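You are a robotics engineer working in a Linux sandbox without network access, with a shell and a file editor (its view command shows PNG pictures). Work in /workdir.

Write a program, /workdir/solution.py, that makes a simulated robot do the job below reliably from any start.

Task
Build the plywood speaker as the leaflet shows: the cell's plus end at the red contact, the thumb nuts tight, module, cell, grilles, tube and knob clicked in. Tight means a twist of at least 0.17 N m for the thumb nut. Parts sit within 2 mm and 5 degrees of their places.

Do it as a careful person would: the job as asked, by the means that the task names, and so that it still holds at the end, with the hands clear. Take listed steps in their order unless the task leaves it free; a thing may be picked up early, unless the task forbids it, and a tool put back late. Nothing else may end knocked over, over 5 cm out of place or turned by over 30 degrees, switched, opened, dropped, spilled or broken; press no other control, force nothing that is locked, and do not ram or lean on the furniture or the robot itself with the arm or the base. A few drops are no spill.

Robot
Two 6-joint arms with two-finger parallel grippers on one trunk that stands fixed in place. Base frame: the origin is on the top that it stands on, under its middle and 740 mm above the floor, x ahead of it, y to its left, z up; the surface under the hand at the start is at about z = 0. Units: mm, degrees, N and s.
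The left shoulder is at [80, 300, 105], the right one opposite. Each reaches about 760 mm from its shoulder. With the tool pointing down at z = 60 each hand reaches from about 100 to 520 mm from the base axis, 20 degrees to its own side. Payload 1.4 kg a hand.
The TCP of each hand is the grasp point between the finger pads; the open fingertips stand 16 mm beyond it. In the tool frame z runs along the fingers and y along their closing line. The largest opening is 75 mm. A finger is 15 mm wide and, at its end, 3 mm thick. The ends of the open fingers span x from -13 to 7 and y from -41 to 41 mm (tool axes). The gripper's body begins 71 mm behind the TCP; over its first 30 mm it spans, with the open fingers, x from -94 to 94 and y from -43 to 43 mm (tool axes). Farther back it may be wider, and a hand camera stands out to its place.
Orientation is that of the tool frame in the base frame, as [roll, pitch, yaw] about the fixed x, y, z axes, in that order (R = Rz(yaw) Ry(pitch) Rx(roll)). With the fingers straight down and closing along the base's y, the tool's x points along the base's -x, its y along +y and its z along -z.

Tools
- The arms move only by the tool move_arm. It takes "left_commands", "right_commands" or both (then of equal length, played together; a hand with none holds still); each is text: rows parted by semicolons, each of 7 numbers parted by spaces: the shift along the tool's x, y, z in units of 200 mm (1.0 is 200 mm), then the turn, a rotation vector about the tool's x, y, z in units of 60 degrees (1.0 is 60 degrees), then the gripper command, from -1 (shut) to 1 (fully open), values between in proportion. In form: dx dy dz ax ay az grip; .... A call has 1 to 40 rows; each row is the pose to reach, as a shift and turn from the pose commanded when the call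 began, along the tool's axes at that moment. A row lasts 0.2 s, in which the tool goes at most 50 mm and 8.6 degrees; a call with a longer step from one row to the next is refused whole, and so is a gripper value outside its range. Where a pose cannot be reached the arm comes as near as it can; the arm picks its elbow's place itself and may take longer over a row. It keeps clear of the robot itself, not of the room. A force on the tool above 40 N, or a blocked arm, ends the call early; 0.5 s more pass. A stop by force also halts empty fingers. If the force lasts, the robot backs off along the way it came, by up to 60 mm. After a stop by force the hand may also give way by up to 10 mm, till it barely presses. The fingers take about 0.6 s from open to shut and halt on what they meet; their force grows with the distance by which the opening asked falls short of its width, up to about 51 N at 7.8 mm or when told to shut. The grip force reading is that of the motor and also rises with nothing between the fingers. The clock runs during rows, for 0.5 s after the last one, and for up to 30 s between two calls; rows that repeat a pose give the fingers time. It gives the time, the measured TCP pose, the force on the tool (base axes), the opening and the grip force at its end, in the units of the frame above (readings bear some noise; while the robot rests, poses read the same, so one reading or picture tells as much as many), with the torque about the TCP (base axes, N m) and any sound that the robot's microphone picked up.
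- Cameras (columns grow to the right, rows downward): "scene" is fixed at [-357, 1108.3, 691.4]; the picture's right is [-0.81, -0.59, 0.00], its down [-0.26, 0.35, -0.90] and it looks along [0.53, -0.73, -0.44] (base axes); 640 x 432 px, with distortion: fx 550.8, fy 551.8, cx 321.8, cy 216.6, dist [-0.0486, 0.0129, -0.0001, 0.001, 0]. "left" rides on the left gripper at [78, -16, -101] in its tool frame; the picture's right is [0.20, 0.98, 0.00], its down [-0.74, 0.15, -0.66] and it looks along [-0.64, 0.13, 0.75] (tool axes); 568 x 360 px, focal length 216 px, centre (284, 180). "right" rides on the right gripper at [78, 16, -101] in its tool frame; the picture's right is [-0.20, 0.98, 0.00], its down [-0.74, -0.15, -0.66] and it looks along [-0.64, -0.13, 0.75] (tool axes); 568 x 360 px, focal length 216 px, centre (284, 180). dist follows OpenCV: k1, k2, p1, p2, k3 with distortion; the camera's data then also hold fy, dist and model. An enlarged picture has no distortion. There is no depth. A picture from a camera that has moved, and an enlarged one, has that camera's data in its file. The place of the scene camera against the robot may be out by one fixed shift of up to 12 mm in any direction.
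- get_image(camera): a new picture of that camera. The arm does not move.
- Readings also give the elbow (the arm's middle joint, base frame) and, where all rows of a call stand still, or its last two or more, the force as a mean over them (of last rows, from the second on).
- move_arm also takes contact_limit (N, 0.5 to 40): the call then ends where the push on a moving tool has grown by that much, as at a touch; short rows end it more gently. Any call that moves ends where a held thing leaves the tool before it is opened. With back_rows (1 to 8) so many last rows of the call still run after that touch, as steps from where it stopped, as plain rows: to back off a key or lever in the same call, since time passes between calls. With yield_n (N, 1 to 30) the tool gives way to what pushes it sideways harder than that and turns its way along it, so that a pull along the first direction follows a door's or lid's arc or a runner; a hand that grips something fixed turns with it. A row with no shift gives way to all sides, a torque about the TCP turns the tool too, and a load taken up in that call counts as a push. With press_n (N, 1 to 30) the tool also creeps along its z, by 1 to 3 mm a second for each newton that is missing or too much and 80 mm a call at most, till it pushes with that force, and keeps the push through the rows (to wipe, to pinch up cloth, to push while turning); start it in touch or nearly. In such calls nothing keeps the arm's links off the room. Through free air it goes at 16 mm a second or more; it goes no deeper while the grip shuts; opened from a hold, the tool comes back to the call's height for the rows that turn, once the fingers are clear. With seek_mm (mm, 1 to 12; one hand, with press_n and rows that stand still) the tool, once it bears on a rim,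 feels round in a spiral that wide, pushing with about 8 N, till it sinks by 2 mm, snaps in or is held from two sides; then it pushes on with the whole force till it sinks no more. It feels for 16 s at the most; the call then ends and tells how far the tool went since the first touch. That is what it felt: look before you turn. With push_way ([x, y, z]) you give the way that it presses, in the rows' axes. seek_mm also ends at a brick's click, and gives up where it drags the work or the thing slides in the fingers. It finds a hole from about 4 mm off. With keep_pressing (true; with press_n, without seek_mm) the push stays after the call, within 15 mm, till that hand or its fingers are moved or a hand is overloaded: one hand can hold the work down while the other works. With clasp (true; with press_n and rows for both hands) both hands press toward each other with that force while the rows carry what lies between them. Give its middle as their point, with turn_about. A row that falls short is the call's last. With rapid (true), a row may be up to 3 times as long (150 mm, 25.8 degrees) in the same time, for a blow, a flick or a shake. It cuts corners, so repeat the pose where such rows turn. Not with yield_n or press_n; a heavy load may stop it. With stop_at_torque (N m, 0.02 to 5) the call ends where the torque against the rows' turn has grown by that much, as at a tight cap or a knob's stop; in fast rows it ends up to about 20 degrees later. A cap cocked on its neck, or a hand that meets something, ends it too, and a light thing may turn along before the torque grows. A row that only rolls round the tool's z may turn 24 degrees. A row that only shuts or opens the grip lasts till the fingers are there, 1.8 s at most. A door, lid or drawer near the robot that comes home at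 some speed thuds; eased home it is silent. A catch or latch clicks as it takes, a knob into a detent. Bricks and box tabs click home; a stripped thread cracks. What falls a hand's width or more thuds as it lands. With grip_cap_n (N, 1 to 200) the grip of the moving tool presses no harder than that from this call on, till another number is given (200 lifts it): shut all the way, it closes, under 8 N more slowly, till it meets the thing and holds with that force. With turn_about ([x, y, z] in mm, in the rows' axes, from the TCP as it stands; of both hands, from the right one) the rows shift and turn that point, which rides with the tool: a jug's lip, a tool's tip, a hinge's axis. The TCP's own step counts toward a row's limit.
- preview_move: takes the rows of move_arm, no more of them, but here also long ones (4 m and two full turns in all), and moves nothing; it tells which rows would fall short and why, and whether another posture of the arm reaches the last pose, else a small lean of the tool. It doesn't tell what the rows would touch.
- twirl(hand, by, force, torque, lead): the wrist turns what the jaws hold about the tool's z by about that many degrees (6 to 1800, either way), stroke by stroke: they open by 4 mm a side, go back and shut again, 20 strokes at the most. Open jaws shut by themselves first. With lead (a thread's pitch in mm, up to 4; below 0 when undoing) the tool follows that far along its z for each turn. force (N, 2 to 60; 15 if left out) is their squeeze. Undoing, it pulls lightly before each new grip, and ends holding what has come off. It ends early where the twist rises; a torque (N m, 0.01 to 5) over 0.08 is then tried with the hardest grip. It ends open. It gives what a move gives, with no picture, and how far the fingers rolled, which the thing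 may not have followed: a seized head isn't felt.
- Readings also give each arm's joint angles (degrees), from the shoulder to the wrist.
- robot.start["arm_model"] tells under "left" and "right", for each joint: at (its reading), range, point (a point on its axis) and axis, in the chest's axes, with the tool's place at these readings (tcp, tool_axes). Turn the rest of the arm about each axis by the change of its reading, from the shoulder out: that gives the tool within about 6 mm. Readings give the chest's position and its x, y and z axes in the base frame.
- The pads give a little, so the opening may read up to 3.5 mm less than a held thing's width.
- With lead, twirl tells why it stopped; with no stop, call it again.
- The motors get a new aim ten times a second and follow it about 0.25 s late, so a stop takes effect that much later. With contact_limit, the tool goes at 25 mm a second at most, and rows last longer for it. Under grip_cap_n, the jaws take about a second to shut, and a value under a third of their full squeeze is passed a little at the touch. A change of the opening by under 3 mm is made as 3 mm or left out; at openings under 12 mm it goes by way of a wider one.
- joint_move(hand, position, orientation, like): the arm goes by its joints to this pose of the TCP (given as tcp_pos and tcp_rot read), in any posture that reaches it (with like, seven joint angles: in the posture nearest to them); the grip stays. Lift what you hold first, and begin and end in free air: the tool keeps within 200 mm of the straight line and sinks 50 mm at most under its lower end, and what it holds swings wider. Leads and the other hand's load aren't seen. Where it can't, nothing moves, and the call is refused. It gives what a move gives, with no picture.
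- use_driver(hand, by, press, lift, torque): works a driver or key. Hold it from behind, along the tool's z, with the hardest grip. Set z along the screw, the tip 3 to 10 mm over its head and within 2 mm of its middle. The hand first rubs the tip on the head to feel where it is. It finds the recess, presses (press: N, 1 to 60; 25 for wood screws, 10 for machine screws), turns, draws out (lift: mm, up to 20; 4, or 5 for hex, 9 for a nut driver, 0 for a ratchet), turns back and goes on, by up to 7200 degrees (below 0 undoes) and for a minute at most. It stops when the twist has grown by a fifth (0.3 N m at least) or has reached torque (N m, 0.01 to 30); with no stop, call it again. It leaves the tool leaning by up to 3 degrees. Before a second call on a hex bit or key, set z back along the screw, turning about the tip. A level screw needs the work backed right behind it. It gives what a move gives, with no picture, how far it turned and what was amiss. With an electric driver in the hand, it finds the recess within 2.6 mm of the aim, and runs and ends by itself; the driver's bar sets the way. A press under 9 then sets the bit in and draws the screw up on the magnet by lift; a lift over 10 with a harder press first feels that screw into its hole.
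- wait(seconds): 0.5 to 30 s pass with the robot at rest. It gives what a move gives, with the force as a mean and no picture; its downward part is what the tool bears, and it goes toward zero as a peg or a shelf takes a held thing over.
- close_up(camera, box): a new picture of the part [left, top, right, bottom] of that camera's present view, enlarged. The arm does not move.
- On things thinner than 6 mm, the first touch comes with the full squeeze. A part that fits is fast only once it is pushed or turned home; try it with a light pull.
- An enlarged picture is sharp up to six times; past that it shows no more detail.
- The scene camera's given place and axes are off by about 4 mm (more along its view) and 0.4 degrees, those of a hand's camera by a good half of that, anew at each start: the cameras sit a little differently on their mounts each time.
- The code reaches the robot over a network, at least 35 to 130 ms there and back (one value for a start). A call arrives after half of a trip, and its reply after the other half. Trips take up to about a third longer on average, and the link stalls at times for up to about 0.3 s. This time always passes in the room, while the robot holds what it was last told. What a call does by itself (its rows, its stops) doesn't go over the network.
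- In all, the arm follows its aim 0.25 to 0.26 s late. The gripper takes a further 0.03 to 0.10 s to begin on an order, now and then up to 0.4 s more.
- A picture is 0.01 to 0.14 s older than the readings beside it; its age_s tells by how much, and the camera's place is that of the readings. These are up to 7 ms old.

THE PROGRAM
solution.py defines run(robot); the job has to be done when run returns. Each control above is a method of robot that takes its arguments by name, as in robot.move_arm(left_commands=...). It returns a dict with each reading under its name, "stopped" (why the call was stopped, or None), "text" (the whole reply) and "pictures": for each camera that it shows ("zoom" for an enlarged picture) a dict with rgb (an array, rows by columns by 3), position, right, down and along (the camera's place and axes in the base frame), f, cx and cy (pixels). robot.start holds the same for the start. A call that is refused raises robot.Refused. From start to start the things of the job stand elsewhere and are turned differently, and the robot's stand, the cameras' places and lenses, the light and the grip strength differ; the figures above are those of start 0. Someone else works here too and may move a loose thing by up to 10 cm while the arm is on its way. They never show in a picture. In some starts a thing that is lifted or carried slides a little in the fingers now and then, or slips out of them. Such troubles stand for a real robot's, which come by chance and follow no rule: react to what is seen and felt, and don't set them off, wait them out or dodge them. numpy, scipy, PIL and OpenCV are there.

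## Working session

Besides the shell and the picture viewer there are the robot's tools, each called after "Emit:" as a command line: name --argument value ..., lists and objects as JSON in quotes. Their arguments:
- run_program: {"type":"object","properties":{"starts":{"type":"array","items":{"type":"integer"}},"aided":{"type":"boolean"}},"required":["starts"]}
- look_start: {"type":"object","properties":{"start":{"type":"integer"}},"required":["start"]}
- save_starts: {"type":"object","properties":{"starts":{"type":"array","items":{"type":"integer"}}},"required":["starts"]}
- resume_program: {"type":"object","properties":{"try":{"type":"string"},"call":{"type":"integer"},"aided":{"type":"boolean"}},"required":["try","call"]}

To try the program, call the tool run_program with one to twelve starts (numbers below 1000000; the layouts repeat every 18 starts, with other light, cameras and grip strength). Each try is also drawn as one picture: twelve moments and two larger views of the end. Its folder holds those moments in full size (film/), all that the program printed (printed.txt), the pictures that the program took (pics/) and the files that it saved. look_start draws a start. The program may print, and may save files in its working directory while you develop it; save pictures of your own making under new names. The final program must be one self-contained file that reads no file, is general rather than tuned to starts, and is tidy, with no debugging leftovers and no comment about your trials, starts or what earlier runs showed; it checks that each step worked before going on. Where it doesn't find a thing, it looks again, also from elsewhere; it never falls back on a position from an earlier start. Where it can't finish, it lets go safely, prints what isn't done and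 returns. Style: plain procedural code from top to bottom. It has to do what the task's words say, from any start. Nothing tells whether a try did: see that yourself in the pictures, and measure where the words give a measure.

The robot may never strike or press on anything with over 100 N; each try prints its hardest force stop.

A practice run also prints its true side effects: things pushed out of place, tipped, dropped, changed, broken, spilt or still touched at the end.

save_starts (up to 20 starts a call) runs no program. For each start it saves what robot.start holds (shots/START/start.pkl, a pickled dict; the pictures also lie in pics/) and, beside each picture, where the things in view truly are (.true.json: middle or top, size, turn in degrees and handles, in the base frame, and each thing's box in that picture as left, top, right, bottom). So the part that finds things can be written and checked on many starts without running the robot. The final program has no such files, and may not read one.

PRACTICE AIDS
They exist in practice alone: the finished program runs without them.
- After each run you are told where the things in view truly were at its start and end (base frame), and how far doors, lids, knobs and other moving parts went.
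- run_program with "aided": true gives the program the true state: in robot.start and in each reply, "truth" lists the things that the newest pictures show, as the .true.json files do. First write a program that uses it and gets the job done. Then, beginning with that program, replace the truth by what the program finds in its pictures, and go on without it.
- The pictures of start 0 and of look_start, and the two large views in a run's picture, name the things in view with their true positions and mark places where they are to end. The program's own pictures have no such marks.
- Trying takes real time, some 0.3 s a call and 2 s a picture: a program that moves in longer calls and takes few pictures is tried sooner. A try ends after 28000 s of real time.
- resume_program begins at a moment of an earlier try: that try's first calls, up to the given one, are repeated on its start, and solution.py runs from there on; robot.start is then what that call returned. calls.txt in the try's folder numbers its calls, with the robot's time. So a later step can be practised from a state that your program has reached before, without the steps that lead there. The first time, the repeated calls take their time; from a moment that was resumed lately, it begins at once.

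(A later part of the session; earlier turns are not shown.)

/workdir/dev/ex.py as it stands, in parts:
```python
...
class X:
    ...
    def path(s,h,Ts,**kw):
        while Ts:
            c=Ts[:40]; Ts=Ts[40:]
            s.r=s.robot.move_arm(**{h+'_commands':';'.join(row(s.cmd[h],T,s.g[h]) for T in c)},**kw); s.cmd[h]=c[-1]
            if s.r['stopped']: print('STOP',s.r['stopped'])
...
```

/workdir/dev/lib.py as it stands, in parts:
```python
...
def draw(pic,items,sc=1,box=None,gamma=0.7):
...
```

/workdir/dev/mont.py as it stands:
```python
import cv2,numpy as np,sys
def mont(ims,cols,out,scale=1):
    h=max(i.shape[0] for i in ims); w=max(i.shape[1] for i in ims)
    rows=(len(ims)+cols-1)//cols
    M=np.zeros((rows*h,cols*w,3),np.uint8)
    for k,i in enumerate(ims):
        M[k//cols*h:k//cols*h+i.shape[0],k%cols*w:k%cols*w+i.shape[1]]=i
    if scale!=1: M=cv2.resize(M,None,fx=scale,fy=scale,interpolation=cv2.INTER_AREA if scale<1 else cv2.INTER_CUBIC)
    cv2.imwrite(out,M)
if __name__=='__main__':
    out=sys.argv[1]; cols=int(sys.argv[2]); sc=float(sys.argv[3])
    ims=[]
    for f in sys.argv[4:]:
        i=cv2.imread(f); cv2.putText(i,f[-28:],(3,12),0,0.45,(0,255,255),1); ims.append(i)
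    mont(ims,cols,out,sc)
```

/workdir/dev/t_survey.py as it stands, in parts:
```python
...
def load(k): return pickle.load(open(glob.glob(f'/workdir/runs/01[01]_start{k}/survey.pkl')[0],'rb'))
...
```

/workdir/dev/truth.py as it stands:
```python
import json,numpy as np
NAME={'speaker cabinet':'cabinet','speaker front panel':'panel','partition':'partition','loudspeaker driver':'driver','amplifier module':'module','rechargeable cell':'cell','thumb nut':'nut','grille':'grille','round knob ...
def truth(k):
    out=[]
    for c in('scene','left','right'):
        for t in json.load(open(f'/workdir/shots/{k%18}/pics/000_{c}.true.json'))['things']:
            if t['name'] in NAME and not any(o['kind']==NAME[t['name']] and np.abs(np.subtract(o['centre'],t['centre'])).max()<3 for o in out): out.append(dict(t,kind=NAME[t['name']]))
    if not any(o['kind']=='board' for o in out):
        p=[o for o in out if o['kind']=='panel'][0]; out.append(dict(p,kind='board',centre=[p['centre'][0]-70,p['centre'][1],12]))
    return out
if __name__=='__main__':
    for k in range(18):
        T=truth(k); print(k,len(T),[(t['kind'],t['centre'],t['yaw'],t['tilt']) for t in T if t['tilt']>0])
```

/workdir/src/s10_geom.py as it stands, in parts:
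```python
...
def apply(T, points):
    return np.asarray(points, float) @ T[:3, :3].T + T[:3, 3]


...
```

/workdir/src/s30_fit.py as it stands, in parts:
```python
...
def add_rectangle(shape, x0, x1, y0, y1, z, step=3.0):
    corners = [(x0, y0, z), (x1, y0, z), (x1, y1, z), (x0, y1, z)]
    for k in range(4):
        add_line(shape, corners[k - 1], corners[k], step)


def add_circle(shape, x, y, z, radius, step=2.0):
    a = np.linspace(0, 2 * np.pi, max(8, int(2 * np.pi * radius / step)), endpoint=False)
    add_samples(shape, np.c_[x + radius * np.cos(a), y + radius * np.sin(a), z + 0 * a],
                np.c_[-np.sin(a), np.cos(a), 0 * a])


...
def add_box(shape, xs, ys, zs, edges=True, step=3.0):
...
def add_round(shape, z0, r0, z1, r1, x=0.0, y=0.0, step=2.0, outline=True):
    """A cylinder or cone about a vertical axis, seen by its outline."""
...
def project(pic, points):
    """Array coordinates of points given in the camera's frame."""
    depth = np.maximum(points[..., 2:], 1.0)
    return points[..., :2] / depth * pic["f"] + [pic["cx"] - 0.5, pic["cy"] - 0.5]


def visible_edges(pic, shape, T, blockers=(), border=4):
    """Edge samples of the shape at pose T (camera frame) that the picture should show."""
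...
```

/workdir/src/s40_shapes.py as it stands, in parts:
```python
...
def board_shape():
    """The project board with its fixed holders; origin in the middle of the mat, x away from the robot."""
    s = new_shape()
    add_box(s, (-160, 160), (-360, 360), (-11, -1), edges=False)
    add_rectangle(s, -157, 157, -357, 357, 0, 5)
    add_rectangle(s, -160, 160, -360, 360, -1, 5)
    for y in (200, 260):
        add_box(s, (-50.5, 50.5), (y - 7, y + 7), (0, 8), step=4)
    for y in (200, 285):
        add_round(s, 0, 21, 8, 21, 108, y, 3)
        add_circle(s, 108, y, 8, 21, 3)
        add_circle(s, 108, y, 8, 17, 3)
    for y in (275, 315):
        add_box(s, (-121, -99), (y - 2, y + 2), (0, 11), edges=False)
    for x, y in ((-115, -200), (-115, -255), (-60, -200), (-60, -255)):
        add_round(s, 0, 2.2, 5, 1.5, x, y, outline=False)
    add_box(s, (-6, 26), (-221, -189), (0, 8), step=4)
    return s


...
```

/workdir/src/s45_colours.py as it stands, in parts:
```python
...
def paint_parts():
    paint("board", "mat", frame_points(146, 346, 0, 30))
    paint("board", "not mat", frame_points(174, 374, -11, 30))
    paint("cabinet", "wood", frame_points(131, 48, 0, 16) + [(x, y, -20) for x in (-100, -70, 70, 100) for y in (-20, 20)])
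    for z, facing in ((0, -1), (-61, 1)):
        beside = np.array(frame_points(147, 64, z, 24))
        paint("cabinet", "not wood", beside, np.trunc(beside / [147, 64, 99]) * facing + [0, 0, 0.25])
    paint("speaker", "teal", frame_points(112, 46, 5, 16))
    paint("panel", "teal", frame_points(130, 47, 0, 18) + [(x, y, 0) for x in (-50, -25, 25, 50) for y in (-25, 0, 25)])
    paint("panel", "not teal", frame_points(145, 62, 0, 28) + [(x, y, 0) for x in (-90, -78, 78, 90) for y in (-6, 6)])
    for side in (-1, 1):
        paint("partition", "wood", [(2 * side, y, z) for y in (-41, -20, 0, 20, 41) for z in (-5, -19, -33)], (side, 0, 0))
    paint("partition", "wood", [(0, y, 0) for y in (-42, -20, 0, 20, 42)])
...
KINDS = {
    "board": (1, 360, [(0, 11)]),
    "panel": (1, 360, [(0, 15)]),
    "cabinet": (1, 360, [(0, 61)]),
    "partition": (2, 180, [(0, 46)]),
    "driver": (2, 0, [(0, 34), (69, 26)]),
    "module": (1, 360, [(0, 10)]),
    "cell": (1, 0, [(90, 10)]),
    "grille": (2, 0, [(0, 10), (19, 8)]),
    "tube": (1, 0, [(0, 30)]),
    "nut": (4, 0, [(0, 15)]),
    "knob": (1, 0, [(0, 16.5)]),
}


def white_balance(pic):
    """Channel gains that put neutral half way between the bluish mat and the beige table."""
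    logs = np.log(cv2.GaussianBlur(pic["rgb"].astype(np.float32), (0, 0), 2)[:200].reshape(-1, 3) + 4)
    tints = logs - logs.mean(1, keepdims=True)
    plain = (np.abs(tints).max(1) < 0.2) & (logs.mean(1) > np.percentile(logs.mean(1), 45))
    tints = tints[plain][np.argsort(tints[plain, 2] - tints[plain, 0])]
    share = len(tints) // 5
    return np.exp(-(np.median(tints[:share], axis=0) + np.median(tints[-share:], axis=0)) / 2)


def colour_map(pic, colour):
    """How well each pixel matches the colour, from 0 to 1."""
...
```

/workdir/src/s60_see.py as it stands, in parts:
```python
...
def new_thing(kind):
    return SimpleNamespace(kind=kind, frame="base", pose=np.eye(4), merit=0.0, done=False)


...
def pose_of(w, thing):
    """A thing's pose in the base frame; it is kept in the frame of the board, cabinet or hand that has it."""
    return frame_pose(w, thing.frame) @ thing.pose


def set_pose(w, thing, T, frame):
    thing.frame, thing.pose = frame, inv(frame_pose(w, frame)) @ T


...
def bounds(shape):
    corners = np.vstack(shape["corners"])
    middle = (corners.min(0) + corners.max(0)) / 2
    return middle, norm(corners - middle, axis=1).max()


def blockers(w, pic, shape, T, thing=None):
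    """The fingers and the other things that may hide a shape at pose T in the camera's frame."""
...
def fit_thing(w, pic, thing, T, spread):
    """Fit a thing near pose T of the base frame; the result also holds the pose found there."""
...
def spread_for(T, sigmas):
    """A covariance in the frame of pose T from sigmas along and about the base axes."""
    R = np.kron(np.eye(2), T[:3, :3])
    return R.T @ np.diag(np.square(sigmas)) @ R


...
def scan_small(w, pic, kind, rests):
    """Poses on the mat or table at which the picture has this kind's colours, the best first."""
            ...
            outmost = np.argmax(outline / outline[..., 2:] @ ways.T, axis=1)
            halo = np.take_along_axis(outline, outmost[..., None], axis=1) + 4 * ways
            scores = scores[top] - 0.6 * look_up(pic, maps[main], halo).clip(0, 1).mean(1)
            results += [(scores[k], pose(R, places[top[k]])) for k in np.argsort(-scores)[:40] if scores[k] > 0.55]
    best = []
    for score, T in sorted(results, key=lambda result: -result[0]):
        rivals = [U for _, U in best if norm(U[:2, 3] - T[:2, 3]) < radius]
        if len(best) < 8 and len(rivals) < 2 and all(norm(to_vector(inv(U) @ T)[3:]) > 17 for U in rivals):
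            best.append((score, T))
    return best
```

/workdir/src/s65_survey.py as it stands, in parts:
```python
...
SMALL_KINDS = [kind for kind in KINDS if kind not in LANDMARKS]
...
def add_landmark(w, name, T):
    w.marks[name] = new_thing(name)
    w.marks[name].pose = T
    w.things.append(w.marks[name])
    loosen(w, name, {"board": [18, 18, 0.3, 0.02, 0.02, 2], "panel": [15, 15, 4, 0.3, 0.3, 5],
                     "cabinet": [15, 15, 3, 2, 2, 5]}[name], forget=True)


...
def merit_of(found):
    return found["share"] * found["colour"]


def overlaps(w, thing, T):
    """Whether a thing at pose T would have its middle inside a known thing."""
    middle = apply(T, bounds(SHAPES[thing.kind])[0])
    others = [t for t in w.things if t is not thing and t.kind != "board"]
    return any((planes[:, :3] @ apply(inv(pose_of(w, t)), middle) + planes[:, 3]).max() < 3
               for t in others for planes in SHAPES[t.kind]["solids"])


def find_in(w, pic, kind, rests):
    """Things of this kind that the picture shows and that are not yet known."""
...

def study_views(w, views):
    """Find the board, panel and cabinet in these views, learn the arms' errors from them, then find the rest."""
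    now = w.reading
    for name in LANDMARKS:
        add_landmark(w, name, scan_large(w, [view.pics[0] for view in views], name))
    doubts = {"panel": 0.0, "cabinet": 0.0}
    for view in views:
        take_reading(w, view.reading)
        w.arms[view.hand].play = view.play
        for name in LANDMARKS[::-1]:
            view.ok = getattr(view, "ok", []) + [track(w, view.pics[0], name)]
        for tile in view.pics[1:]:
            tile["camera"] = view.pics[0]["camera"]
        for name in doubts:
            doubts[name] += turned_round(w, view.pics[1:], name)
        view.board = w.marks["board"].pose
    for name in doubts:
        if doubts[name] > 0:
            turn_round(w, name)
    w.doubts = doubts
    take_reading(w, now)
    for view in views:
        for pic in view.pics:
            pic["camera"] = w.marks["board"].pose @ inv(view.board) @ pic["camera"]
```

View /workdir/start0/pics/000_scene.png

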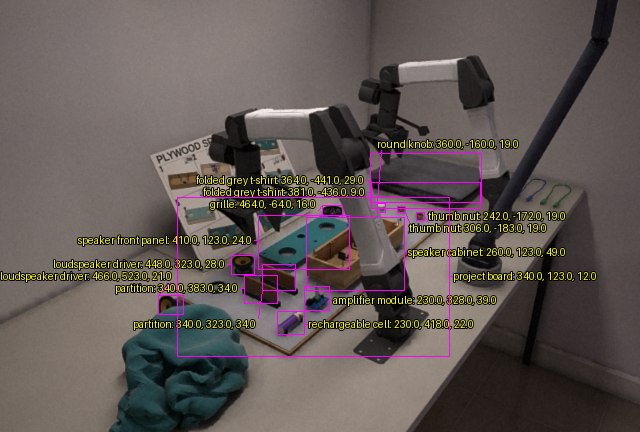

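```bash
cd /workdir && cat dev/boardfit.py dev/pfit.py; python3 - <<'E'
import json
d=json.load(open('shots/0/pics/000_scene.true.json'))
print(d.keys())
for t in d['things'][:40]: print({k:v for k,v in t.items() if k!='box'})
E
```

```text
from pfit import *
def build(g):
    s=new_shape(); add_box(s,(-160,160),(-360,360),(-11,-1),edges=False)
    for a in(-1,1):
        add_line(s,(a*g.mx,-350,0),(a*g.mx,350,0),5); add_line(s,(-150,a*g.my,0),(150,a*g.my,0),5)
        add_line(s,(a*g.ox,-350,-1),(a*g.ox,350,-1),5); add_line(s,(-150,a*g.oy,-1),(150,a*g.oy,-1),5)
    for y in(g.s0,g.s1): add_box(s,(g.sx-g.sl,g.sx+g.sl),(y-g.sw,y+g.sw),(0,g.sh),step=2.3)
    for y in(g.r0,g.r1):
        add_round(s,0,g.ro,g.rh,g.ro,g.rx,y,1.7); add_circle(s,g.rx,y,g.rh,g.ro,1.3); add_circle(s,g.rx,y,g.rh,g.ri,1.3); add_circle(s,g.rx,y,0,g.ro,1.3)
    add_box(s,(g.tx-g.tw,g.tx+g.tw),(g.ty-g.tw,g.ty+g.tw),(0,g.th),step=2.3)
    for y in(g.c0,g.c1): add_box(s,(g.cx-g.cl,g.cx+g.cl),(y-g.cw,y+g.cw),(0,2),step=1.3)
    return s
P=dict(mx=157,my=357,ox=160,oy=360,s0=200,s1=260,sx=0,sl=50.5,sw=7,sh=8,r0=200,r1=285,rx=108,ro=21,ri=17,rh=8,tx=10,ty=-205,tw=16,th=8,c0=275,c1=315,cx=-110,cl=11,cw=2)
views=[]
for k in(1,2,6,17,12):
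    w,V=pickle.load(open(f'/tmp/w{k}.pkl','rb')); B=w.marks['board']
    for i,v in enumerate(V):
        for p in v.pics[1:]:
            T=inv(p['camera'])@B.pose
            views.append(dict(pic=p,T=T,group=str((k,i)),prior=[1.5,1.5,1,.3,.3,.3],blockers=blockers(w,p,SHAPES['board'],T,B)))
P,off=pfit(build,P,views,(4,3,2,1.5,1),fixed=('ox','oy'))
mont([draw(v['pic'],[(v['shape'],v['fit'],v['blockers'])],1) for v in (views[5],views[7],views[10],views[11],views[19],views[25])],3,'../v/a.png')
from lib import *
from scipy.spatial import cKDTree
def pfit(build,P,views,widths=(4,3,3,2,2,1.5,1.5,1,1),fixed=(),sig=3.0):
    """views: dict(pic,T,group,prior(6 sigmas),arg,blockers); the poses of one group move together (in the shape's frame)"""
    K=[k for k in P if k not in fixed]; x=np.array([P[k] for k in K],float); x0=x.copy()
    G=sorted({v['group'] for v in views}); off={g:np.zeros(6) for g in G}; pri={v['group']:np.array(v['prior'],float) for v in views}
    mk=lambda x,v: build(SimpleNamespace(**dict(P,**dict(zip(K,x)))),*v.get('arg',()))
    for w in widths:
        n=len(K)+6*len(G); A=np.zeros((n,n)); b=np.zeros(n); tot=cnt=0
        for v in views:
            p=v['pic']; T=v['T']@from_vector(off[v['group']]); i=len(K)+6*G.index(v['group']); S=mk(x,v)
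            allp=lambda S: visible_edges(dict(p,cx=1e5,cy=1e5,rgb=np.broadcast_to(0,(200000,200000,3))),dict(S,solids=[]),T)
            pts,tan=allp(S); vis,_=visible_edges(p,S,T,v.get('blockers',()))
            if len(vis)<3: continue
            idx=cKDTree(pts).query(vis)[1]
            uv,nm,mo=linearise(p,T,pts[idx],tan[idx]); rows=np.einsum('ni,nij->nj',nm,mo)
            J=np.zeros((len(idx),n)); J[:,i:i+6]=rows
            for j in range(len(K)):
                for e in(.002,-.002):
                    pj=allp(mk(x+e*np.eye(len(K))[j],v))[0]
                    if len(pj)==len(pts): J[:,j]=((pj[idx]-pts[idx])/e*rows[:,:3]).sum(1); break
            o,st=edge_offsets(p,uv,nm,int(3*w+2)); m=st*np.exp(-.5*(o/w)**2); tot+=m.max(1).sum(); cnt+=len(m); m/=m.sum(1,keepdims=True)+.15
            A+=(J.T*m.sum(1))@J/w**2; b+=J.T@(m*o).sum(1)/w**2
        W=np.r_[np.full(len(K),sig),np.concatenate([pri[g] for g in G])]**-2.0; cur=np.r_[x-x0,np.concatenate([off[g] for g in G])]
        d=np.linalg.solve(A+np.diag(W),b-W*cur); x+=d[:len(K)]
        for k,g in enumerate(G): off[g]=off[g]+d[len(K)+6*k:len(K)+6*k+6]
    print({k:round(float(v),2) for k,v in zip(K,x)},'share %.2f'%(tot/cnt))
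    for v in views: v['fit']=v['T']@from_vector(off[v['group']]); v['shape']=mk(x,v)
    return dict(P,**dict(zip(K,x))),off
dict_keys(['time_s', 'things'])
{'name': 'speaker cabinet', 'centre': [260.0, 123.0, 49.0], 'size': [270.0, 104.0, 75.0], 'yaw': -90.0, 'tilt': 0, 'foot_top_z': [11.0, 86.0]}
{'name': 'speaker front panel', 'centre': [410.0, 123.0, 24.0], 'size': [270.0, 104.0, 5.0], 'yaw': -90.0, 'tilt': 0, 'foot_top_z': [21.0, 26.0]}
{'name': 'partition', 'centre': [340.0, 323.0, 34.0], 'size': [4.0, 91.0, 46.0], 'yaw': -90.0, 'tilt': 0, 'foot_top_z': [11.0, 57.0]}
{'name': 'loudspeaker driver', 'centre': [448.0, 323.0, 28.0], 'size': [52.0, 52.0, 34.0], 'yaw': -90.0, 'tilt': 0, 'foot_top_z': [11.0, 45.0]}
{'name': 'partition', 'centre': [340.0, 383.0, 34.0], 'size': [4.0, 91.0, 46.0], 'yaw': -90.0, 'tilt': 0, 'foot_top_z': [11.0, 57.0]}
{'name': 'loudspeaker driver', 'centre': [466.0, 523.0, 21.0], 'size': [52.0, 52.0, 34.0], 'yaw': 174.0, 'tilt': 69, 'foot_top_z': [-16.0, 57.0]}
{'name': 'amplifier module', 'centre': [230.0, 328.0, 39.0], 'size': [48.0, 32.0, 40.0], 'yaw': -90.0, 'tilt': 0, 'foot_top_z': [19.0, 59.0]}
{'name': 'rechargeable cell', 'centre': [230.0, 418.0, 22.0], 'size': [65.0, 18.0, 18.0], 'yaw': -90.0, 'tilt': 0, 'foot_top_z': [13.0, 31.0]}
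{'name': 'thumb nut', 'centre': [242.0, -172.0, 19.0], 'size': [22.0, 22.0, 15.0], 'yaw': -127.0, 'tilt': 0, 'foot_top_z': [11.0, 26.0]}
{'name': 'thumb nut', 'centre': [306.0, -183.0, 19.0], 'size': [22.0, 22.0, 15.0], 'yaw': -146.0, 'tilt': 0, 'foot_top_z': [11.0, 26.0]}
{'name': 'grille', 'centre': [464.0, -64.0, 16.0], 'size': [59.0, 59.0, 10.0], 'yaw': -161.0, 'tilt': 0, 'foot_top_z': [11.0, 21.0]}
{'name': 'grille', 'centre': [492.0, -192.0, 16.0], 'size': [59.0, 59.0, 10.0], 'yaw': 109.0, 'tilt': 0, 'foot_top_z': [11.0, 21.0]}
{'name': 'round knob', 'centre': [360.0, -160.0, 19.0], 'size': [22.0, 22.0, 16.0], 'yaw': 16.0, 'tilt': 0, 'foot_top_z': [11.0, 28.0]}
{'name': 'folded grey t-shirt', 'centre': [364.0, -441.0, 29.0], 'size': [286.0, 372.0, 20.0], 'yaw': -89.0, 'tilt': 0, 'foot_top_z': [20.0, 39.0]}
{'name': 'folded grey t-shirt', 'centre': [381.0, -436.0, 9.0], 'size': [286.0, 372.0, 20.0], 'yaw': -91.0, 'tilt': 0, 'foot_top_z': [-4.0, 22.0]}
{'name': 'project board', 'centre': [340.0, 123.0, 12.0], 'size': [720.0, 320.0, 24.0], 'yaw': -90.0, 'tilt': 0, 'foot_top_z': [0.0, 24.0]}
```

```bash
cd /workdir/dev && ls /tmp/w*.pkl && sed -i "s/fixed=('ox','oy')/fixed=('s0','s1','r0','r1','rx','tx','ty','sx')/; s/sl=50.5,sw=7,sh=8/sl=50.2,sw=6.4,sh=10.2/; s/ro=21,ri=17,rh=8/ro=21,ri=16.6,rh=7.3/; s/tw=16,th=8/tw=14.5,th=8.7/; s/mx=157,my=357,ox=160,oy=360/mx=156,my=356,ox=159.5,oy=359/; s/,3,'..\/v\/a.png')/,2,'..\/v\/a.png')/" boardfit.py && time python3 boardfit.py && python3 -c "
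import cv2; im=cv2.imread('../v/a.png'); print(im.shape)"
```

```text
/tmp/w0.pkl
/tmp/w1.pkl
/tmp/w12.pkl
/tmp/w13.pkl
/tmp/w16.pkl
/tmp/w17.pkl
/tmp/w2.pkl
/tmp/w3.pkl
/tmp/w5.pkl
/tmp/w6.pkl
/tmp/w7.pkl
{'mx': 156.08, 'my': 355.62, 'ox': 159.51, 'oy': 358.64, 'sl': 50.0, 'sw': 6.35, 'sh': 10.99, 'ro': 20.87, 'ri': 16.56, 'rh': 7.42, 'tw': 14.3, 'th': 9.42, 'c0': 273.95, 'c1': 315.26, 'cx': -109.93, 'cl': 10.92, 'cw': 1.11} share 0.69
(1080, 1136, 3)
real	0m34.116s
user	1m6.745s
sys	0m0.357s
```

View /workdir/v/a.png

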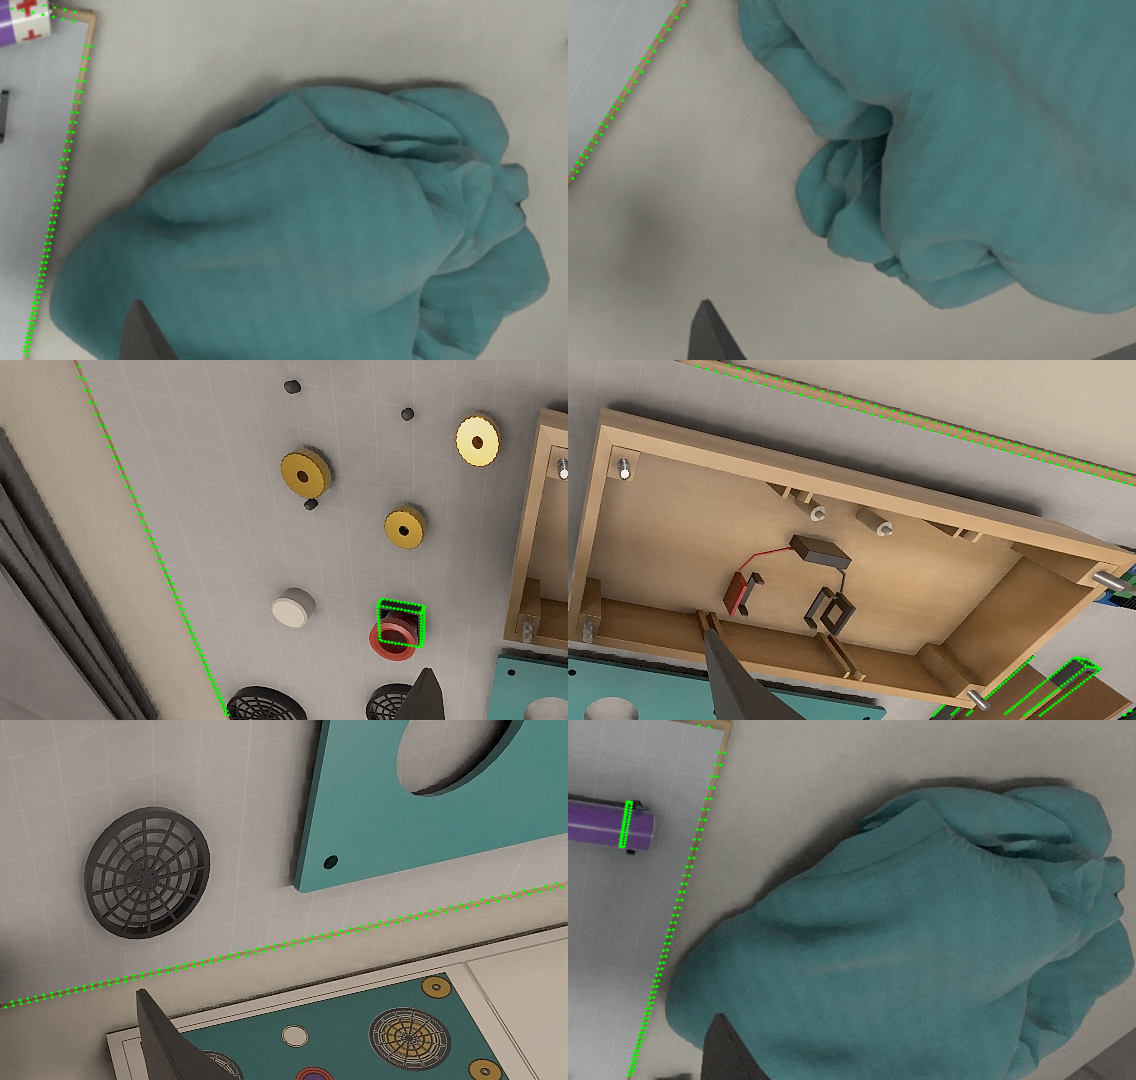

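```bash
cd /workdir && python3 - <<'E'
import re
p='src/s40_shapes.py'; s=open(p).read()
s=s.replace("""    add_rectangle(s, -157, 157, -357, 357, 0, 5)
    add_rectangle(s, -160, 160, -360, 360, -1, 5)
    for y in (200, 260):
        add_box(s, (-50.5, 50.5), (y - 7, y + 7), (0, 8), step=4)
    for y in (200, 285):
        add_round(s, 0, 21, 8, 21, 108, y, 3)
        add_circle(s, 108, y, 8, 21, 3)
        add_circle(s, 108, y, 8, 17, 3)
""","""    add_rectangle(s, -156, 156, -356, 356, 0, 5)
    add_rectangle(s, -159.7, 159.7, -359.3, 359.3, -1, 7)
    for y in (200, 260):
        add_box(s, (-50, 50), (y - 6.4, y + 6.4), (0, 11), step=4)
    for y in (200, 285):
        add_round(s, 0, 21, 7.4, 21, 108, y, 3)
        add_circle(s, 108, y, 7.4, 21, 3)
        add_circle(s, 108, y, 7.4, 16.6, 3)
""")
s=s.replace("add_box(s, (-121, -99), (y - 2, y + 2), (0, 11), edges=False)","add_box(s, (-121, -99), (y - 1.5, y + 1.5), (0, 11), edges=False)")
s=s.replace("add_box(s, (-6, 26), (-221, -189), (0, 8), step=4)","add_box(s, (-4.3, 24.3), (-219.3, -190.7), (0, 9.4), step=4)")
open(p,'w').write(s)
E
cd dev; export OMP_NUM_THREADS=1 OPENBLAS_NUM_THREADS=1; (python3 t_survey.py 0 1 2 3 5 6 > /tmp/a.txt &  python3 t_survey.py 7 12 13 16 17 > /tmp/b.txt; wait); cat /tmp/a.txt /tmp/b.txt
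```

```text
0 10s  boa(7.1,7.3,0.1,1.5,t0.0) pan(6.8,8.9,0.0,1.5,t0.3) cab(6.9,5.0,-1.1,1.4,t0.3) {'panel': 117, 'cabinet': 323} YYY YYY YYY -YY -YY YYY YYY -Yn --Y --Y
1 10s  boa(-2.6,1.3,0.0,0.2,t0.0) pan(-2.5,1.5,-0.4,0.2,t0.3) cab(-3.1,0.8,-1.4,0.2,t0.4) {'panel': 191, 'cabinet': 289} YYY YYY YYY --Y -YY YYY YYY YYY -YY -YY
2 10s  boa(-1.5,0.9,-0.0,-0.5,t0.0) pan(-1.6,0.1,0.4,-0.6,t0.2) cab(-2.0,1.5,-0.6,-0.6,t0.3) {'panel': 165, 'cabinet': 273} YYY YYY YYY --Y -YY YYY YYY YYY -YY -YY
3 10s  boa(-8.2,-8.2,0.0,-1.1,t0.0) pan(-8.1,-9.2,-0.8,-1.0,t0.4) cab(-8.5,-5.5,-1.1,-1.1,t0.3) {'panel': 156, 'cabinet': 260} YYY YYY YYY --Y -YY YYY YYY YYY -YY -YY
5 10s  boa(-6.7,-2.0,0.1,-1.5,t0.0) pan(-6.5,-3.7,-0.3,-1.5,t0.1) cab(-7.9,0.4,-5.7,-1.4,t3.1) {'panel': 86, 'cabinet': -261} YYY YYY YYY -YY -YY YYY YYY -YY -YY -YY
6 11s  boa(-8.2,-2.3,0.0,-0.1,t0.0) pan(-7.6,-2.9,-0.7,-0.0,t0.3) cab(-8.6,-2.6,-1.3,0.2,t0.3) {'panel': 98, 'cabinet': 275} YYY YYY -YY --Y --Y YYY YYY YYY -YY -YY
7 11s  boa(-0.0,-4.6,0.0,-1.3,t0.0) pan(0.4,-6.3,-0.7,-1.3,t0.2) cab(0.2,-2.1,-1.7,-0.8,t0.3) {'panel': 189, 'cabinet': -270} YYY YYY YYn --Y -YY YYY YYY YYY -YY -YY
12 10s  boa(-2.3,-0.5,0.1,0.0,t0.0) pan(-2.1,-0.5,-0.4,-0.1,t0.2) cab(-3.3,-0.9,-5.9,0.3,t3.1) {'panel': 169, 'cabinet': 253} YYY YYY YYY --Y -YY YYY YYY -YY -YY -YY
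13 10s  boa(-3.5,-0.3,0.0,0.3,t0.0) pan(-3.5,-0.0,-0.4,0.2,t0.2) cab(-3.9,-0.6,-1.1,0.2,t0.3) {'panel': 148, 'cabinet': 273} YYY YYY YYY --Y -YY YYY YYY YYY -YY -YY
16 10s  boa(-6.0,2.0,0.1,-0.1,t0.0) pan(-5.8,1.8,-0.1,-0.0,t0.1) cab(-7.2,3.1,-5.5,-0.5,t3.2) {'panel': 185, 'cabinet': -272} YYY YYY -Yn --Y -YY YYY YYY YYY -YY -YY
17 11s  boa(2.3,4.4,0.0,1.2,t0.0) pan(2.4,6.0,-0.6,1.1,t0.3) cab(2.6,1.8,-1.7,0.9,t0.4) {'panel': 200, 'cabinet': 229} YYY YYY YYY --Y -YY YYY YYY YYY -YY -YY
```

```bash
cd /workdir && python3 - <<'E'
p='src/s45_colours.py'; s=open(p).read()
s=s.replace('"cabinet": (1, 360, [(0, 61)])','"cabinet": (1, 360, [(0, 60)])').replace("((0, -1), (-61, 1))","((0, -1), (-60, 1))")
open(p,'w').write(s)
p='src/s65_survey.py'; s=open(p).read()
s=s.replace('"panel": [15, 15, 4, 0.3, 0.3, 5]','"panel": [15, 15, 4, 0.08, 0.08, 5]')
open(p,'w').write(s)
E
cat > dev/t_small.py <<'E'
from lib import *
from truth import truth
import sys
for k in map(int,sys.argv[1:]):
    w,views=pickle.load(open(f'/tmp/w{k}.pkl','rb')); TR=truth(k); t0=time.time()
    B=[t for t in TR if t['kind']=='board'][0]; org=np.r_[B['centre'][:2],11]
    for kind in SMALL_KINDS:
        t1=time.time(); C=[]
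        for i,v in enumerate(views):
            for j,p in enumerate(v.pics[1:]):
                for th in find_in(w,p,kind,KINDS[kind][2]): th.src=(i,j); C.append(th)
        C.sort(key=lambda t:-t.merit); out=[]; keep=[]
        for th in C:
            c=apply(th.pose,bounds(SHAPES[kind])[0])
            if any(norm(c[:2]-o[:2])<bounds(SHAPES[kind])[1]*.9 for o in keep): continue
            keep.append(c); tr=[t for t in TR if t['kind']==kind]
            d=min([norm(c+org-t['centre']) for t in tr],default=-1)
            if len(keep)<=KINDS[kind][0]+1: out.append('%.0fmm m%.2f(s%.2f,e%.2f,c%.2f,n%d)'%(d,th.merit,*th.note))
            if len(keep)<=KINDS[kind][0] and th.merit>.3: w.things.append(th)
        print(k,kind,len([t for t in TR if t['kind']==kind]),'%.0fs'%(time.time()-t1),len(C),' | '.join(out),flush=True)
E
cd dev; export OMP_NUM_THREADS=1 OPENBLAS_NUM_THREADS=1; (python3 t_small.py 0  > /tmp/a.txt 2>&1 &  python3 t_small.py 3  > /tmp/b.txt 2>&1; wait); cat /tmp/a.txt /tmp/b.txt
```

```text
0 partition 2 8s 34 1mm m0.98(s0.80,e0.98,c1.00,n145) | 1mm m0.95(s0.83,e0.95,c1.00,n140) | 473mm m0.94(s0.95,e0.94,c1.00,n114)
0 driver 2 17s 93 10mm m0.86(s0.68,e0.86,c1.00,n84) | 3mm m0.74(s0.86,e0.74,c1.00,n120) | 223mm m0.67(s0.91,e0.71,c0.93,n201)
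0 module 1 1s 3 1mm m0.73(s0.61,e0.80,c0.91,n240)
0 cell 1 1s 5 4mm m0.86(s0.65,e0.86,c1.00,n96) | 29mm m0.17(s0.64,e0.28,c0.62,n58)
0 grille 2 7s 44 255mm m0.79(s0.67,e0.79,c1.00,n75) | 2mm m0.76(s1.00,e0.76,c1.00,n328) | 6mm m0.69(s0.97,e0.70,c0.98,n310)
0 tube 0 1s 4 -1mm m0.82(s0.93,e0.89,c0.92,n193)
0 nut 2 2s 19 98mm m0.94(s0.99,e0.94,c1.00,n116) | 1mm m0.90(s1.00,e0.90,c1.00,n126) | 131mm m0.90(s0.95,e0.90,c1.00,n125) | 6mm m0.88(s1.00,e0.88,c1.00,n123)
0 knob 1 3s 30 2mm m0.79(s1.00,e0.79,c1.00,n153) | 285mm m0.49(s0.86,e0.53,c1.00,n34)
3 partition 2 7s 27 325mm m0.97(s0.91,e0.97,c1.00,n116) | 175mm m0.93(s0.75,e0.93,c1.00,n98) | 229mm m0.93(s0.95,e0.93,c1.00,n141)
3 driver 2 18s 93 1mm m0.82(s0.91,e0.82,c1.00,n254) | 84mm m0.78(s0.85,e0.79,c0.98,n160) | 3mm m0.67(s0.90,e0.67,c1.00,n170)
3 module 1 1s 3 1mm m0.84(s0.60,e0.84,c1.00,n283)
3 cell 1 1s 6 5mm m0.76(s0.91,e0.90,c0.84,n151)
3 grille 2 8s 42 2mm m0.86(s0.99,e0.86,c1.00,n308) | 15mm m0.68(s0.80,e0.69,c0.98,n158) | 128mm m0.56(s0.77,e0.56,c1.00,n264)
3 tube 1 0s 0 
3 nut 4 2s 15 3mm m0.89(s0.99,e0.89,c1.00,n124) | 5mm m0.88(s0.95,e0.90,c0.98,n126) | 6mm m0.87(s0.92,e0.87,c1.00,n122) | 6mm m0.75(s0.84,e0.80,c0.94,n111) | 458mm m0.25(s0.72,e0.44,c0.57,n53)
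3 knob 1 2s 13 3mm m0.82(s1.00,e0.82,c1.00,n159) | 624mm m0.43(s0.66,e0.55,c0.79,n48)
```

```bash
cd /workdir/dev && cat > /tmp/x.py <<'E'
import sys; sys.path.insert(0,'/workdir/dev')
from lib import *
w,views=pickle.load(open('/tmp/w3.pkl','rb'))
mont([cv2.resize(draw(v.pics[0],[]),None,fx=.62,fy=.62,interpolation=cv2.INTER_AREA) for v in views[:4]+views[5:9]],3,'/workdir/v/a.png')
E
python3 /tmp/x.py
```

```text
(no output)
```

View /workdir/v/a.png

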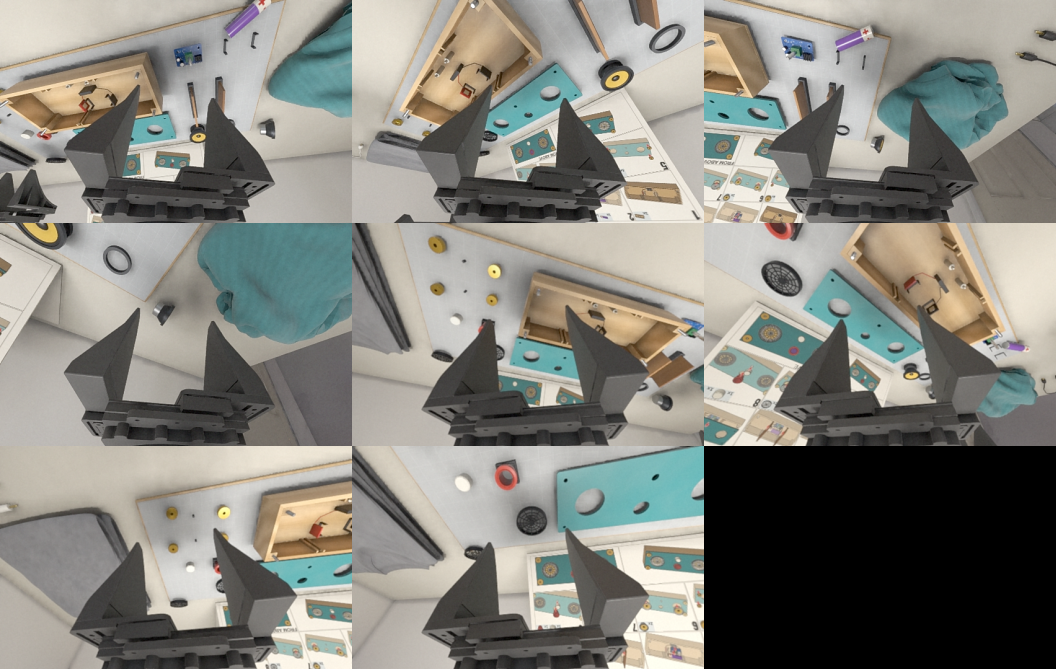

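```bash
cd /workdir && python3 - <<'E'
p='src/s65_survey.py'; s=open(p).read()
a=s.index('def overlaps'); b=s.index('def study_views')
s=s[:a]+'''def middle_of(w, thing):
    return apply(pose_of(w, thing), bounds(SHAPES[thing.kind])[0])


def overlaps(w, thing):
    """Whether a thing would have its middle inside a known thing."""
    others = [t for t in w.things if t is not thing and t.kind != "board"]
    return any((planes[:, :3] @ apply(inv(pose_of(w, t)), middle_of(w, thing)) + planes[:, 3]).max() < 3
               for t in others for planes in SHAPES[t.kind]["solids"])


def evidence_for(w, pics, thing):
    """What all the pictures that should show the thing say for it (above 0) or against it."""
    T, shape, total = pose_of(w, thing), SHAPES[thing.kind], 0.0
    for pic in pics:
        guess = inv(pic["camera"]) @ T
        shown = len(visible_edges(pic, shape, guess, blockers(w, pic, shape, guess, thing))[0])
        if shown > 40:
            found = fit_thing(w, pic, thing, T, spread_for(T, [2.5, 2.5, 1.5, 1.5, 1.5, 3]))
            total += min(shown / 120, 1) * (merit_of(found) - 0.5)
    return total


def find_in(w, pics, kind, rests):
    """Things of this kind that the pictures show and that are not yet known, the surest first."""
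    sightings, distinct = [], []
    for pic in pics:
        for T in scan_small(w, pic, kind, rests):
            thing = new_thing(kind)
            found = fit_thing(w, pic, thing, T, spread_for(T, [4, 4, 1.5, 2.5, 2.5, 8]))
            set_pose(w, thing, found["pose"], "board")
            sightings.append((merit_of(found) * min(found["count"], 250) ** 0.3, thing))
    for _, thing in sorted(sightings, key=lambda sighting: -sighting[0]):
        gaps = [norm(middle_of(w, thing) - middle_of(w, other)) for other in distinct]
        if min(gaps, default=99) > 5 and sum(gap < 20 for gap in gaps) < 2 and len(distinct) < KINDS[kind][0] * 2 + 5:
            distinct.append(thing)
            thing.merit = evidence_for(w, pics, thing)
    return sorted(distinct, key=lambda thing: -thing.merit)


'''+s[b:]
open(p,'w').write(s)
p='src/s60_see.py'; s=open(p).read()
s=s.replace("""            best.append((score, T))
    return best""","""            best.append((score, T))
    return [T for _, T in best]""")
open(p,'w').write(s)
p='src/s45_colours.py'; s=open(p).read()
a=s.index('    "partition": (2, 180'); b=s.index('}\n\n\ndef white_balance')
s=s[:a]+'''    "module": (1, 360, [(0, 10)]),
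    "cell": (1, 0, [(90, 10)]),
    "tube": (1, 0, [(0, 30)]),
    "nut": (4, 0, [(0, 15)]),
    "partition": (2, 180, [(0, 46)]),
    "driver": (2, 0, [(0, 34), (69, 26)]),
    "grille": (2, 0, [(0, 10), (19, 8)]),
    "knob": (1, 0, [(0, 16.5)]),
'''+s[b:]
open(p,'w').write(s)
E
cat > dev/t_small.py <<'E'
from lib import *
from truth import truth
import sys
for k in map(int,sys.argv[1:]):
    w,views=pickle.load(open(f'/tmp/w{k}.pkl','rb')); TR=truth(k); t0=time.time()
    B=[t for t in TR if t['kind']=='board'][0]; org=np.r_[B['centre'][:2],11]; s=''
    pics=[p for v in views for p in v.pics[1:]]
    for kind in SMALL_KINDS:
        t1=time.time(); out=[]; n=0
        for th in find_in(w,pics,kind,KINDS[kind][2]):
            if overlaps(w,th): continue
            c=apply(th.pose,bounds(SHAPES[kind])[0]); tr=[t for t in TR if t['kind']==kind]
            d=min([norm(c+org-t['centre']) for t in tr],default=-1); n+=1
            if n<=KINDS[kind][0]+1: out.append('%s%.0f:%.1f'%('('*(n>KINDS[kind][0]),d,th.merit))
            if n<=KINDS[kind][0] and th.merit>.1: w.things.append(th)
        s+=' %s%s %s |'%(kind[:3],'?'*(KINDS[kind][0]-len([t for t in TR if t['kind']==kind])),' '.join(out))
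    print(k,'%.0fs'%(time.time()-t0),s,flush=True)
    for p in pics:
        for x in('tones','distances','colours'): p.pop(x,0)
    pickle.dump((w,views),open(f'/tmp/ws{k}.pkl','wb'))
E
cd dev; export OMP_NUM_THREADS=1 OPENBLAS_NUM_THREADS=1; (python3 t_small.py 0 1 2 5 6  > /tmp/a.txt 2>&1 &  python3 t_small.py 3 7 12 13 16 17 > /tmp/b.txt 2>&1; wait); cat /tmp/a.txt /tmp/b.txt
```

```text
0 54s  mod 1:0.8 | cel 3:0.6 | tub? -1:1.5 | nut?? 99:2.1 1:1.5 130:1.0 5:0.7 (535:-0.6 | par 1:1.2 1:1.1 (234:0.9 | dri 2:1.0 9:0.8 (759:-0.0 | gri 2:0.6 6:0.5 (33:0.2 | kno 2:1.0 (419:-0.1 |
1 49s  mod  | cel 3:0.5 (34:0.0 | tub 2:0.4 | nut 1:0.8 5:0.8 5:-0.3 564:-0.4 (419:-0.4 | par 2:1.1 1:0.6 (314:0.2 | dri 2:0.8 2:0.3 (496:0.1 | gri 1:1.6 2:1.0 (172:0.4 | kno 2:0.7 (320:-0.0 |
2 44s  mod  | cel 12:0.0 (2:-0.1 | tub 6:0.5 | nut 2:1.1 4:1.0 2:0.4 427:-0.5 (403:-0.6 | par 261:0.9 309:0.8 (1:0.6 | dri 4:0.8 1:0.7 (657:0.1 | gri 1:1.8 1:1.7 (161:-0.2 | kno 1:0.5 (512:-0.2 |
5 58s  mod 2:0.7 | cel 4:0.6 | tub 7:1.1 | nut 2:1.8 5:1.7 3:1.3 5:1.0 (590:-0.1 | par 1:1.0 163:0.6 (1:0.6 | dri 2:0.8 3:0.4 (382:0.1 | gri 2:1.1 3:0.7 (20:0.6 | kno 1:1.1 (515:0.0 |
6 48s  mod 1:0.8 (14:-1.6 | cel 6:0.6 (22:-0.9 | tub 4:1.5 | nut 5:0.8 5:0.7 3:0.7 3:0.7 (419:-0.5 | par 6:1.1 480:0.5 (163:0.5 | dri 8:0.5 393:0.4 (2:0.3 | gri 147:1.3 156:1.0 (127:0.9 | kno 1:1.1 (195:-0.1 |
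3 52s  mod 1:1.4 | cel 6:0.6 (31:-0.8 | tub  | nut 4:1.1 3:0.9 5:0.4 4:0.4 (429:-0.7 | par 469:0.6 165:0.6 (356:0.5 | dri 3:0.6 11:0.5 (148:-0.4 | gri 2:1.1 15:0.2 (126:0.1 | kno 3:1.1 (639:-0.9 |
7 56s  mod? -1:-0.4 | cel 5:0.7 (36:-0.3 | tub 2:1.0 | nut 6:1.2 1:1.0 4:0.9 4:0.7 (424:-0.6 | par 328:0.5 396:0.5 (164:0.5 | dri 3:0.7 3:0.4 (239:-0.0 | gri 2:0.9 165:-0.0 (148:-0.0 | kno 1:1.1 (626:-1.3 |
12 55s  mod? -1:0.7 | cel 4:0.5 | tub 4:1.7 | nut 6:1.8 4:1.6 5:1.1 2:0.7 (391:-0.4 | par 1:0.9 183:0.7 (524:0.5 | dri 0:0.8 4:0.3 (505:-0.1 | gri 2:1.0 3:0.6 (27:0.6 | kno 1:1.0 (213:-0.6 |
13 49s  mod  | cel 2:1.1 (56:-0.8 | tub 4:1.0 | nut 4:1.0 2:0.9 3:0.7 1:0.6 (609:-0.3 | par 254:0.7 211:0.6 (2:0.5 | dri 1:0.7 3:0.6 (663:0.2 | gri 2:1.8 2:1.5 (129:-0.2 | kno 1:0.1 (316:-0.3 |
16 55s  mod 1:1.4 | cel 3:0.8 (27:-1.3 | tub 1:1.1 | nut 3:1.8 3:1.0 2:0.8 4:0.8 (592:0.1 | par 13:0.8 527:0.8 (367:0.6 | dri 2:0.5 500:0.3 (3:0.2 | gri 2:1.2 10:1.0 (28:0.3 | kno 1:1.7 (232:-0.8 |
17 55s  mod 3:0.3 | cel 3:1.0 (72:-0.7 | tub 5:0.6 | nut 3:1.5 4:1.3 1:0.6 442:-0.5 (423:-0.5 | par 4:0.7 4:0.5 (556:-0.0 | dri 3:1.2 1:0.7 (413:0.3 | gri 2:1.7 2:1.1 (24:0.8 | kno 1:0.5 (272:-0.7 |
```

```bash
cd /workdir/dev && cat > show.py <<'E'
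from lib import *
from truth import truth
import sys
def crop_at(p,c,items=(),r=60,out=150,cm=None):
    uv=project(p,apply(inv(p['camera']),c)); h,wd=p['rgb'].shape[:2]
    if not(0<uv[0]<wd and 0<uv[1]<h): return None
    im=draw(p,items)
    if cm: im=cv2.cvtColor((255*colour_map(p,cm)).astype(np.uint8),cv2.COLOR_GRAY2BGR)
    im=cv2.getRectSubPix(im,(2*r,2*r),tuple(map(float,uv))); return cv2.resize(im,(out,out),interpolation=cv2.INTER_AREA)
if __name__=='__main__':
  ims=[]
  for a in sys.argv[1:]:
    k,kind,mode=a.split(':'); k=int(k)
    w,views=pickle.load(open(f'/tmp/ws{k}.pkl','rb')); TR=truth(k); B=[t for t in TR if t['kind']=='board'][0]; org=np.r_[B['centre'][:2],11]
    pics=[p for v in views for p in v.pics[1:]]; row=[]
    if mode!='f':
        for t in [t for t in TR if t['kind']==kind]:
            for p in pics:
                c=apply(w.marks['board'].pose,np.array(t['centre'])-org)
                for cm in (None,mode): row.append(crop_at(p,c,cm=cm,r=50,out=110))
    else:
        for th in [t for t in w.things if t.kind==kind]:
            for p in pics: row.append(crop_at(p,middle_of(w,th),[(SHAPES[kind],inv(p['camera'])@pose_of(w,th))],r=70,out=110))
    row=[r for r in row if r is not None][:10]; ims+=row+[np.zeros((110,110,3),np.uint8)]*(10-len(row))
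  mont(ims,10,'/workdir/v/a.png')
E
python3 show.py 1:module:blue 2:module:blue 13:module:green 3:tube:red 3:partition:wood 3:partition:f 2:partition:f 6:grille:f 6:driver:f
```

```text
(no output)
```

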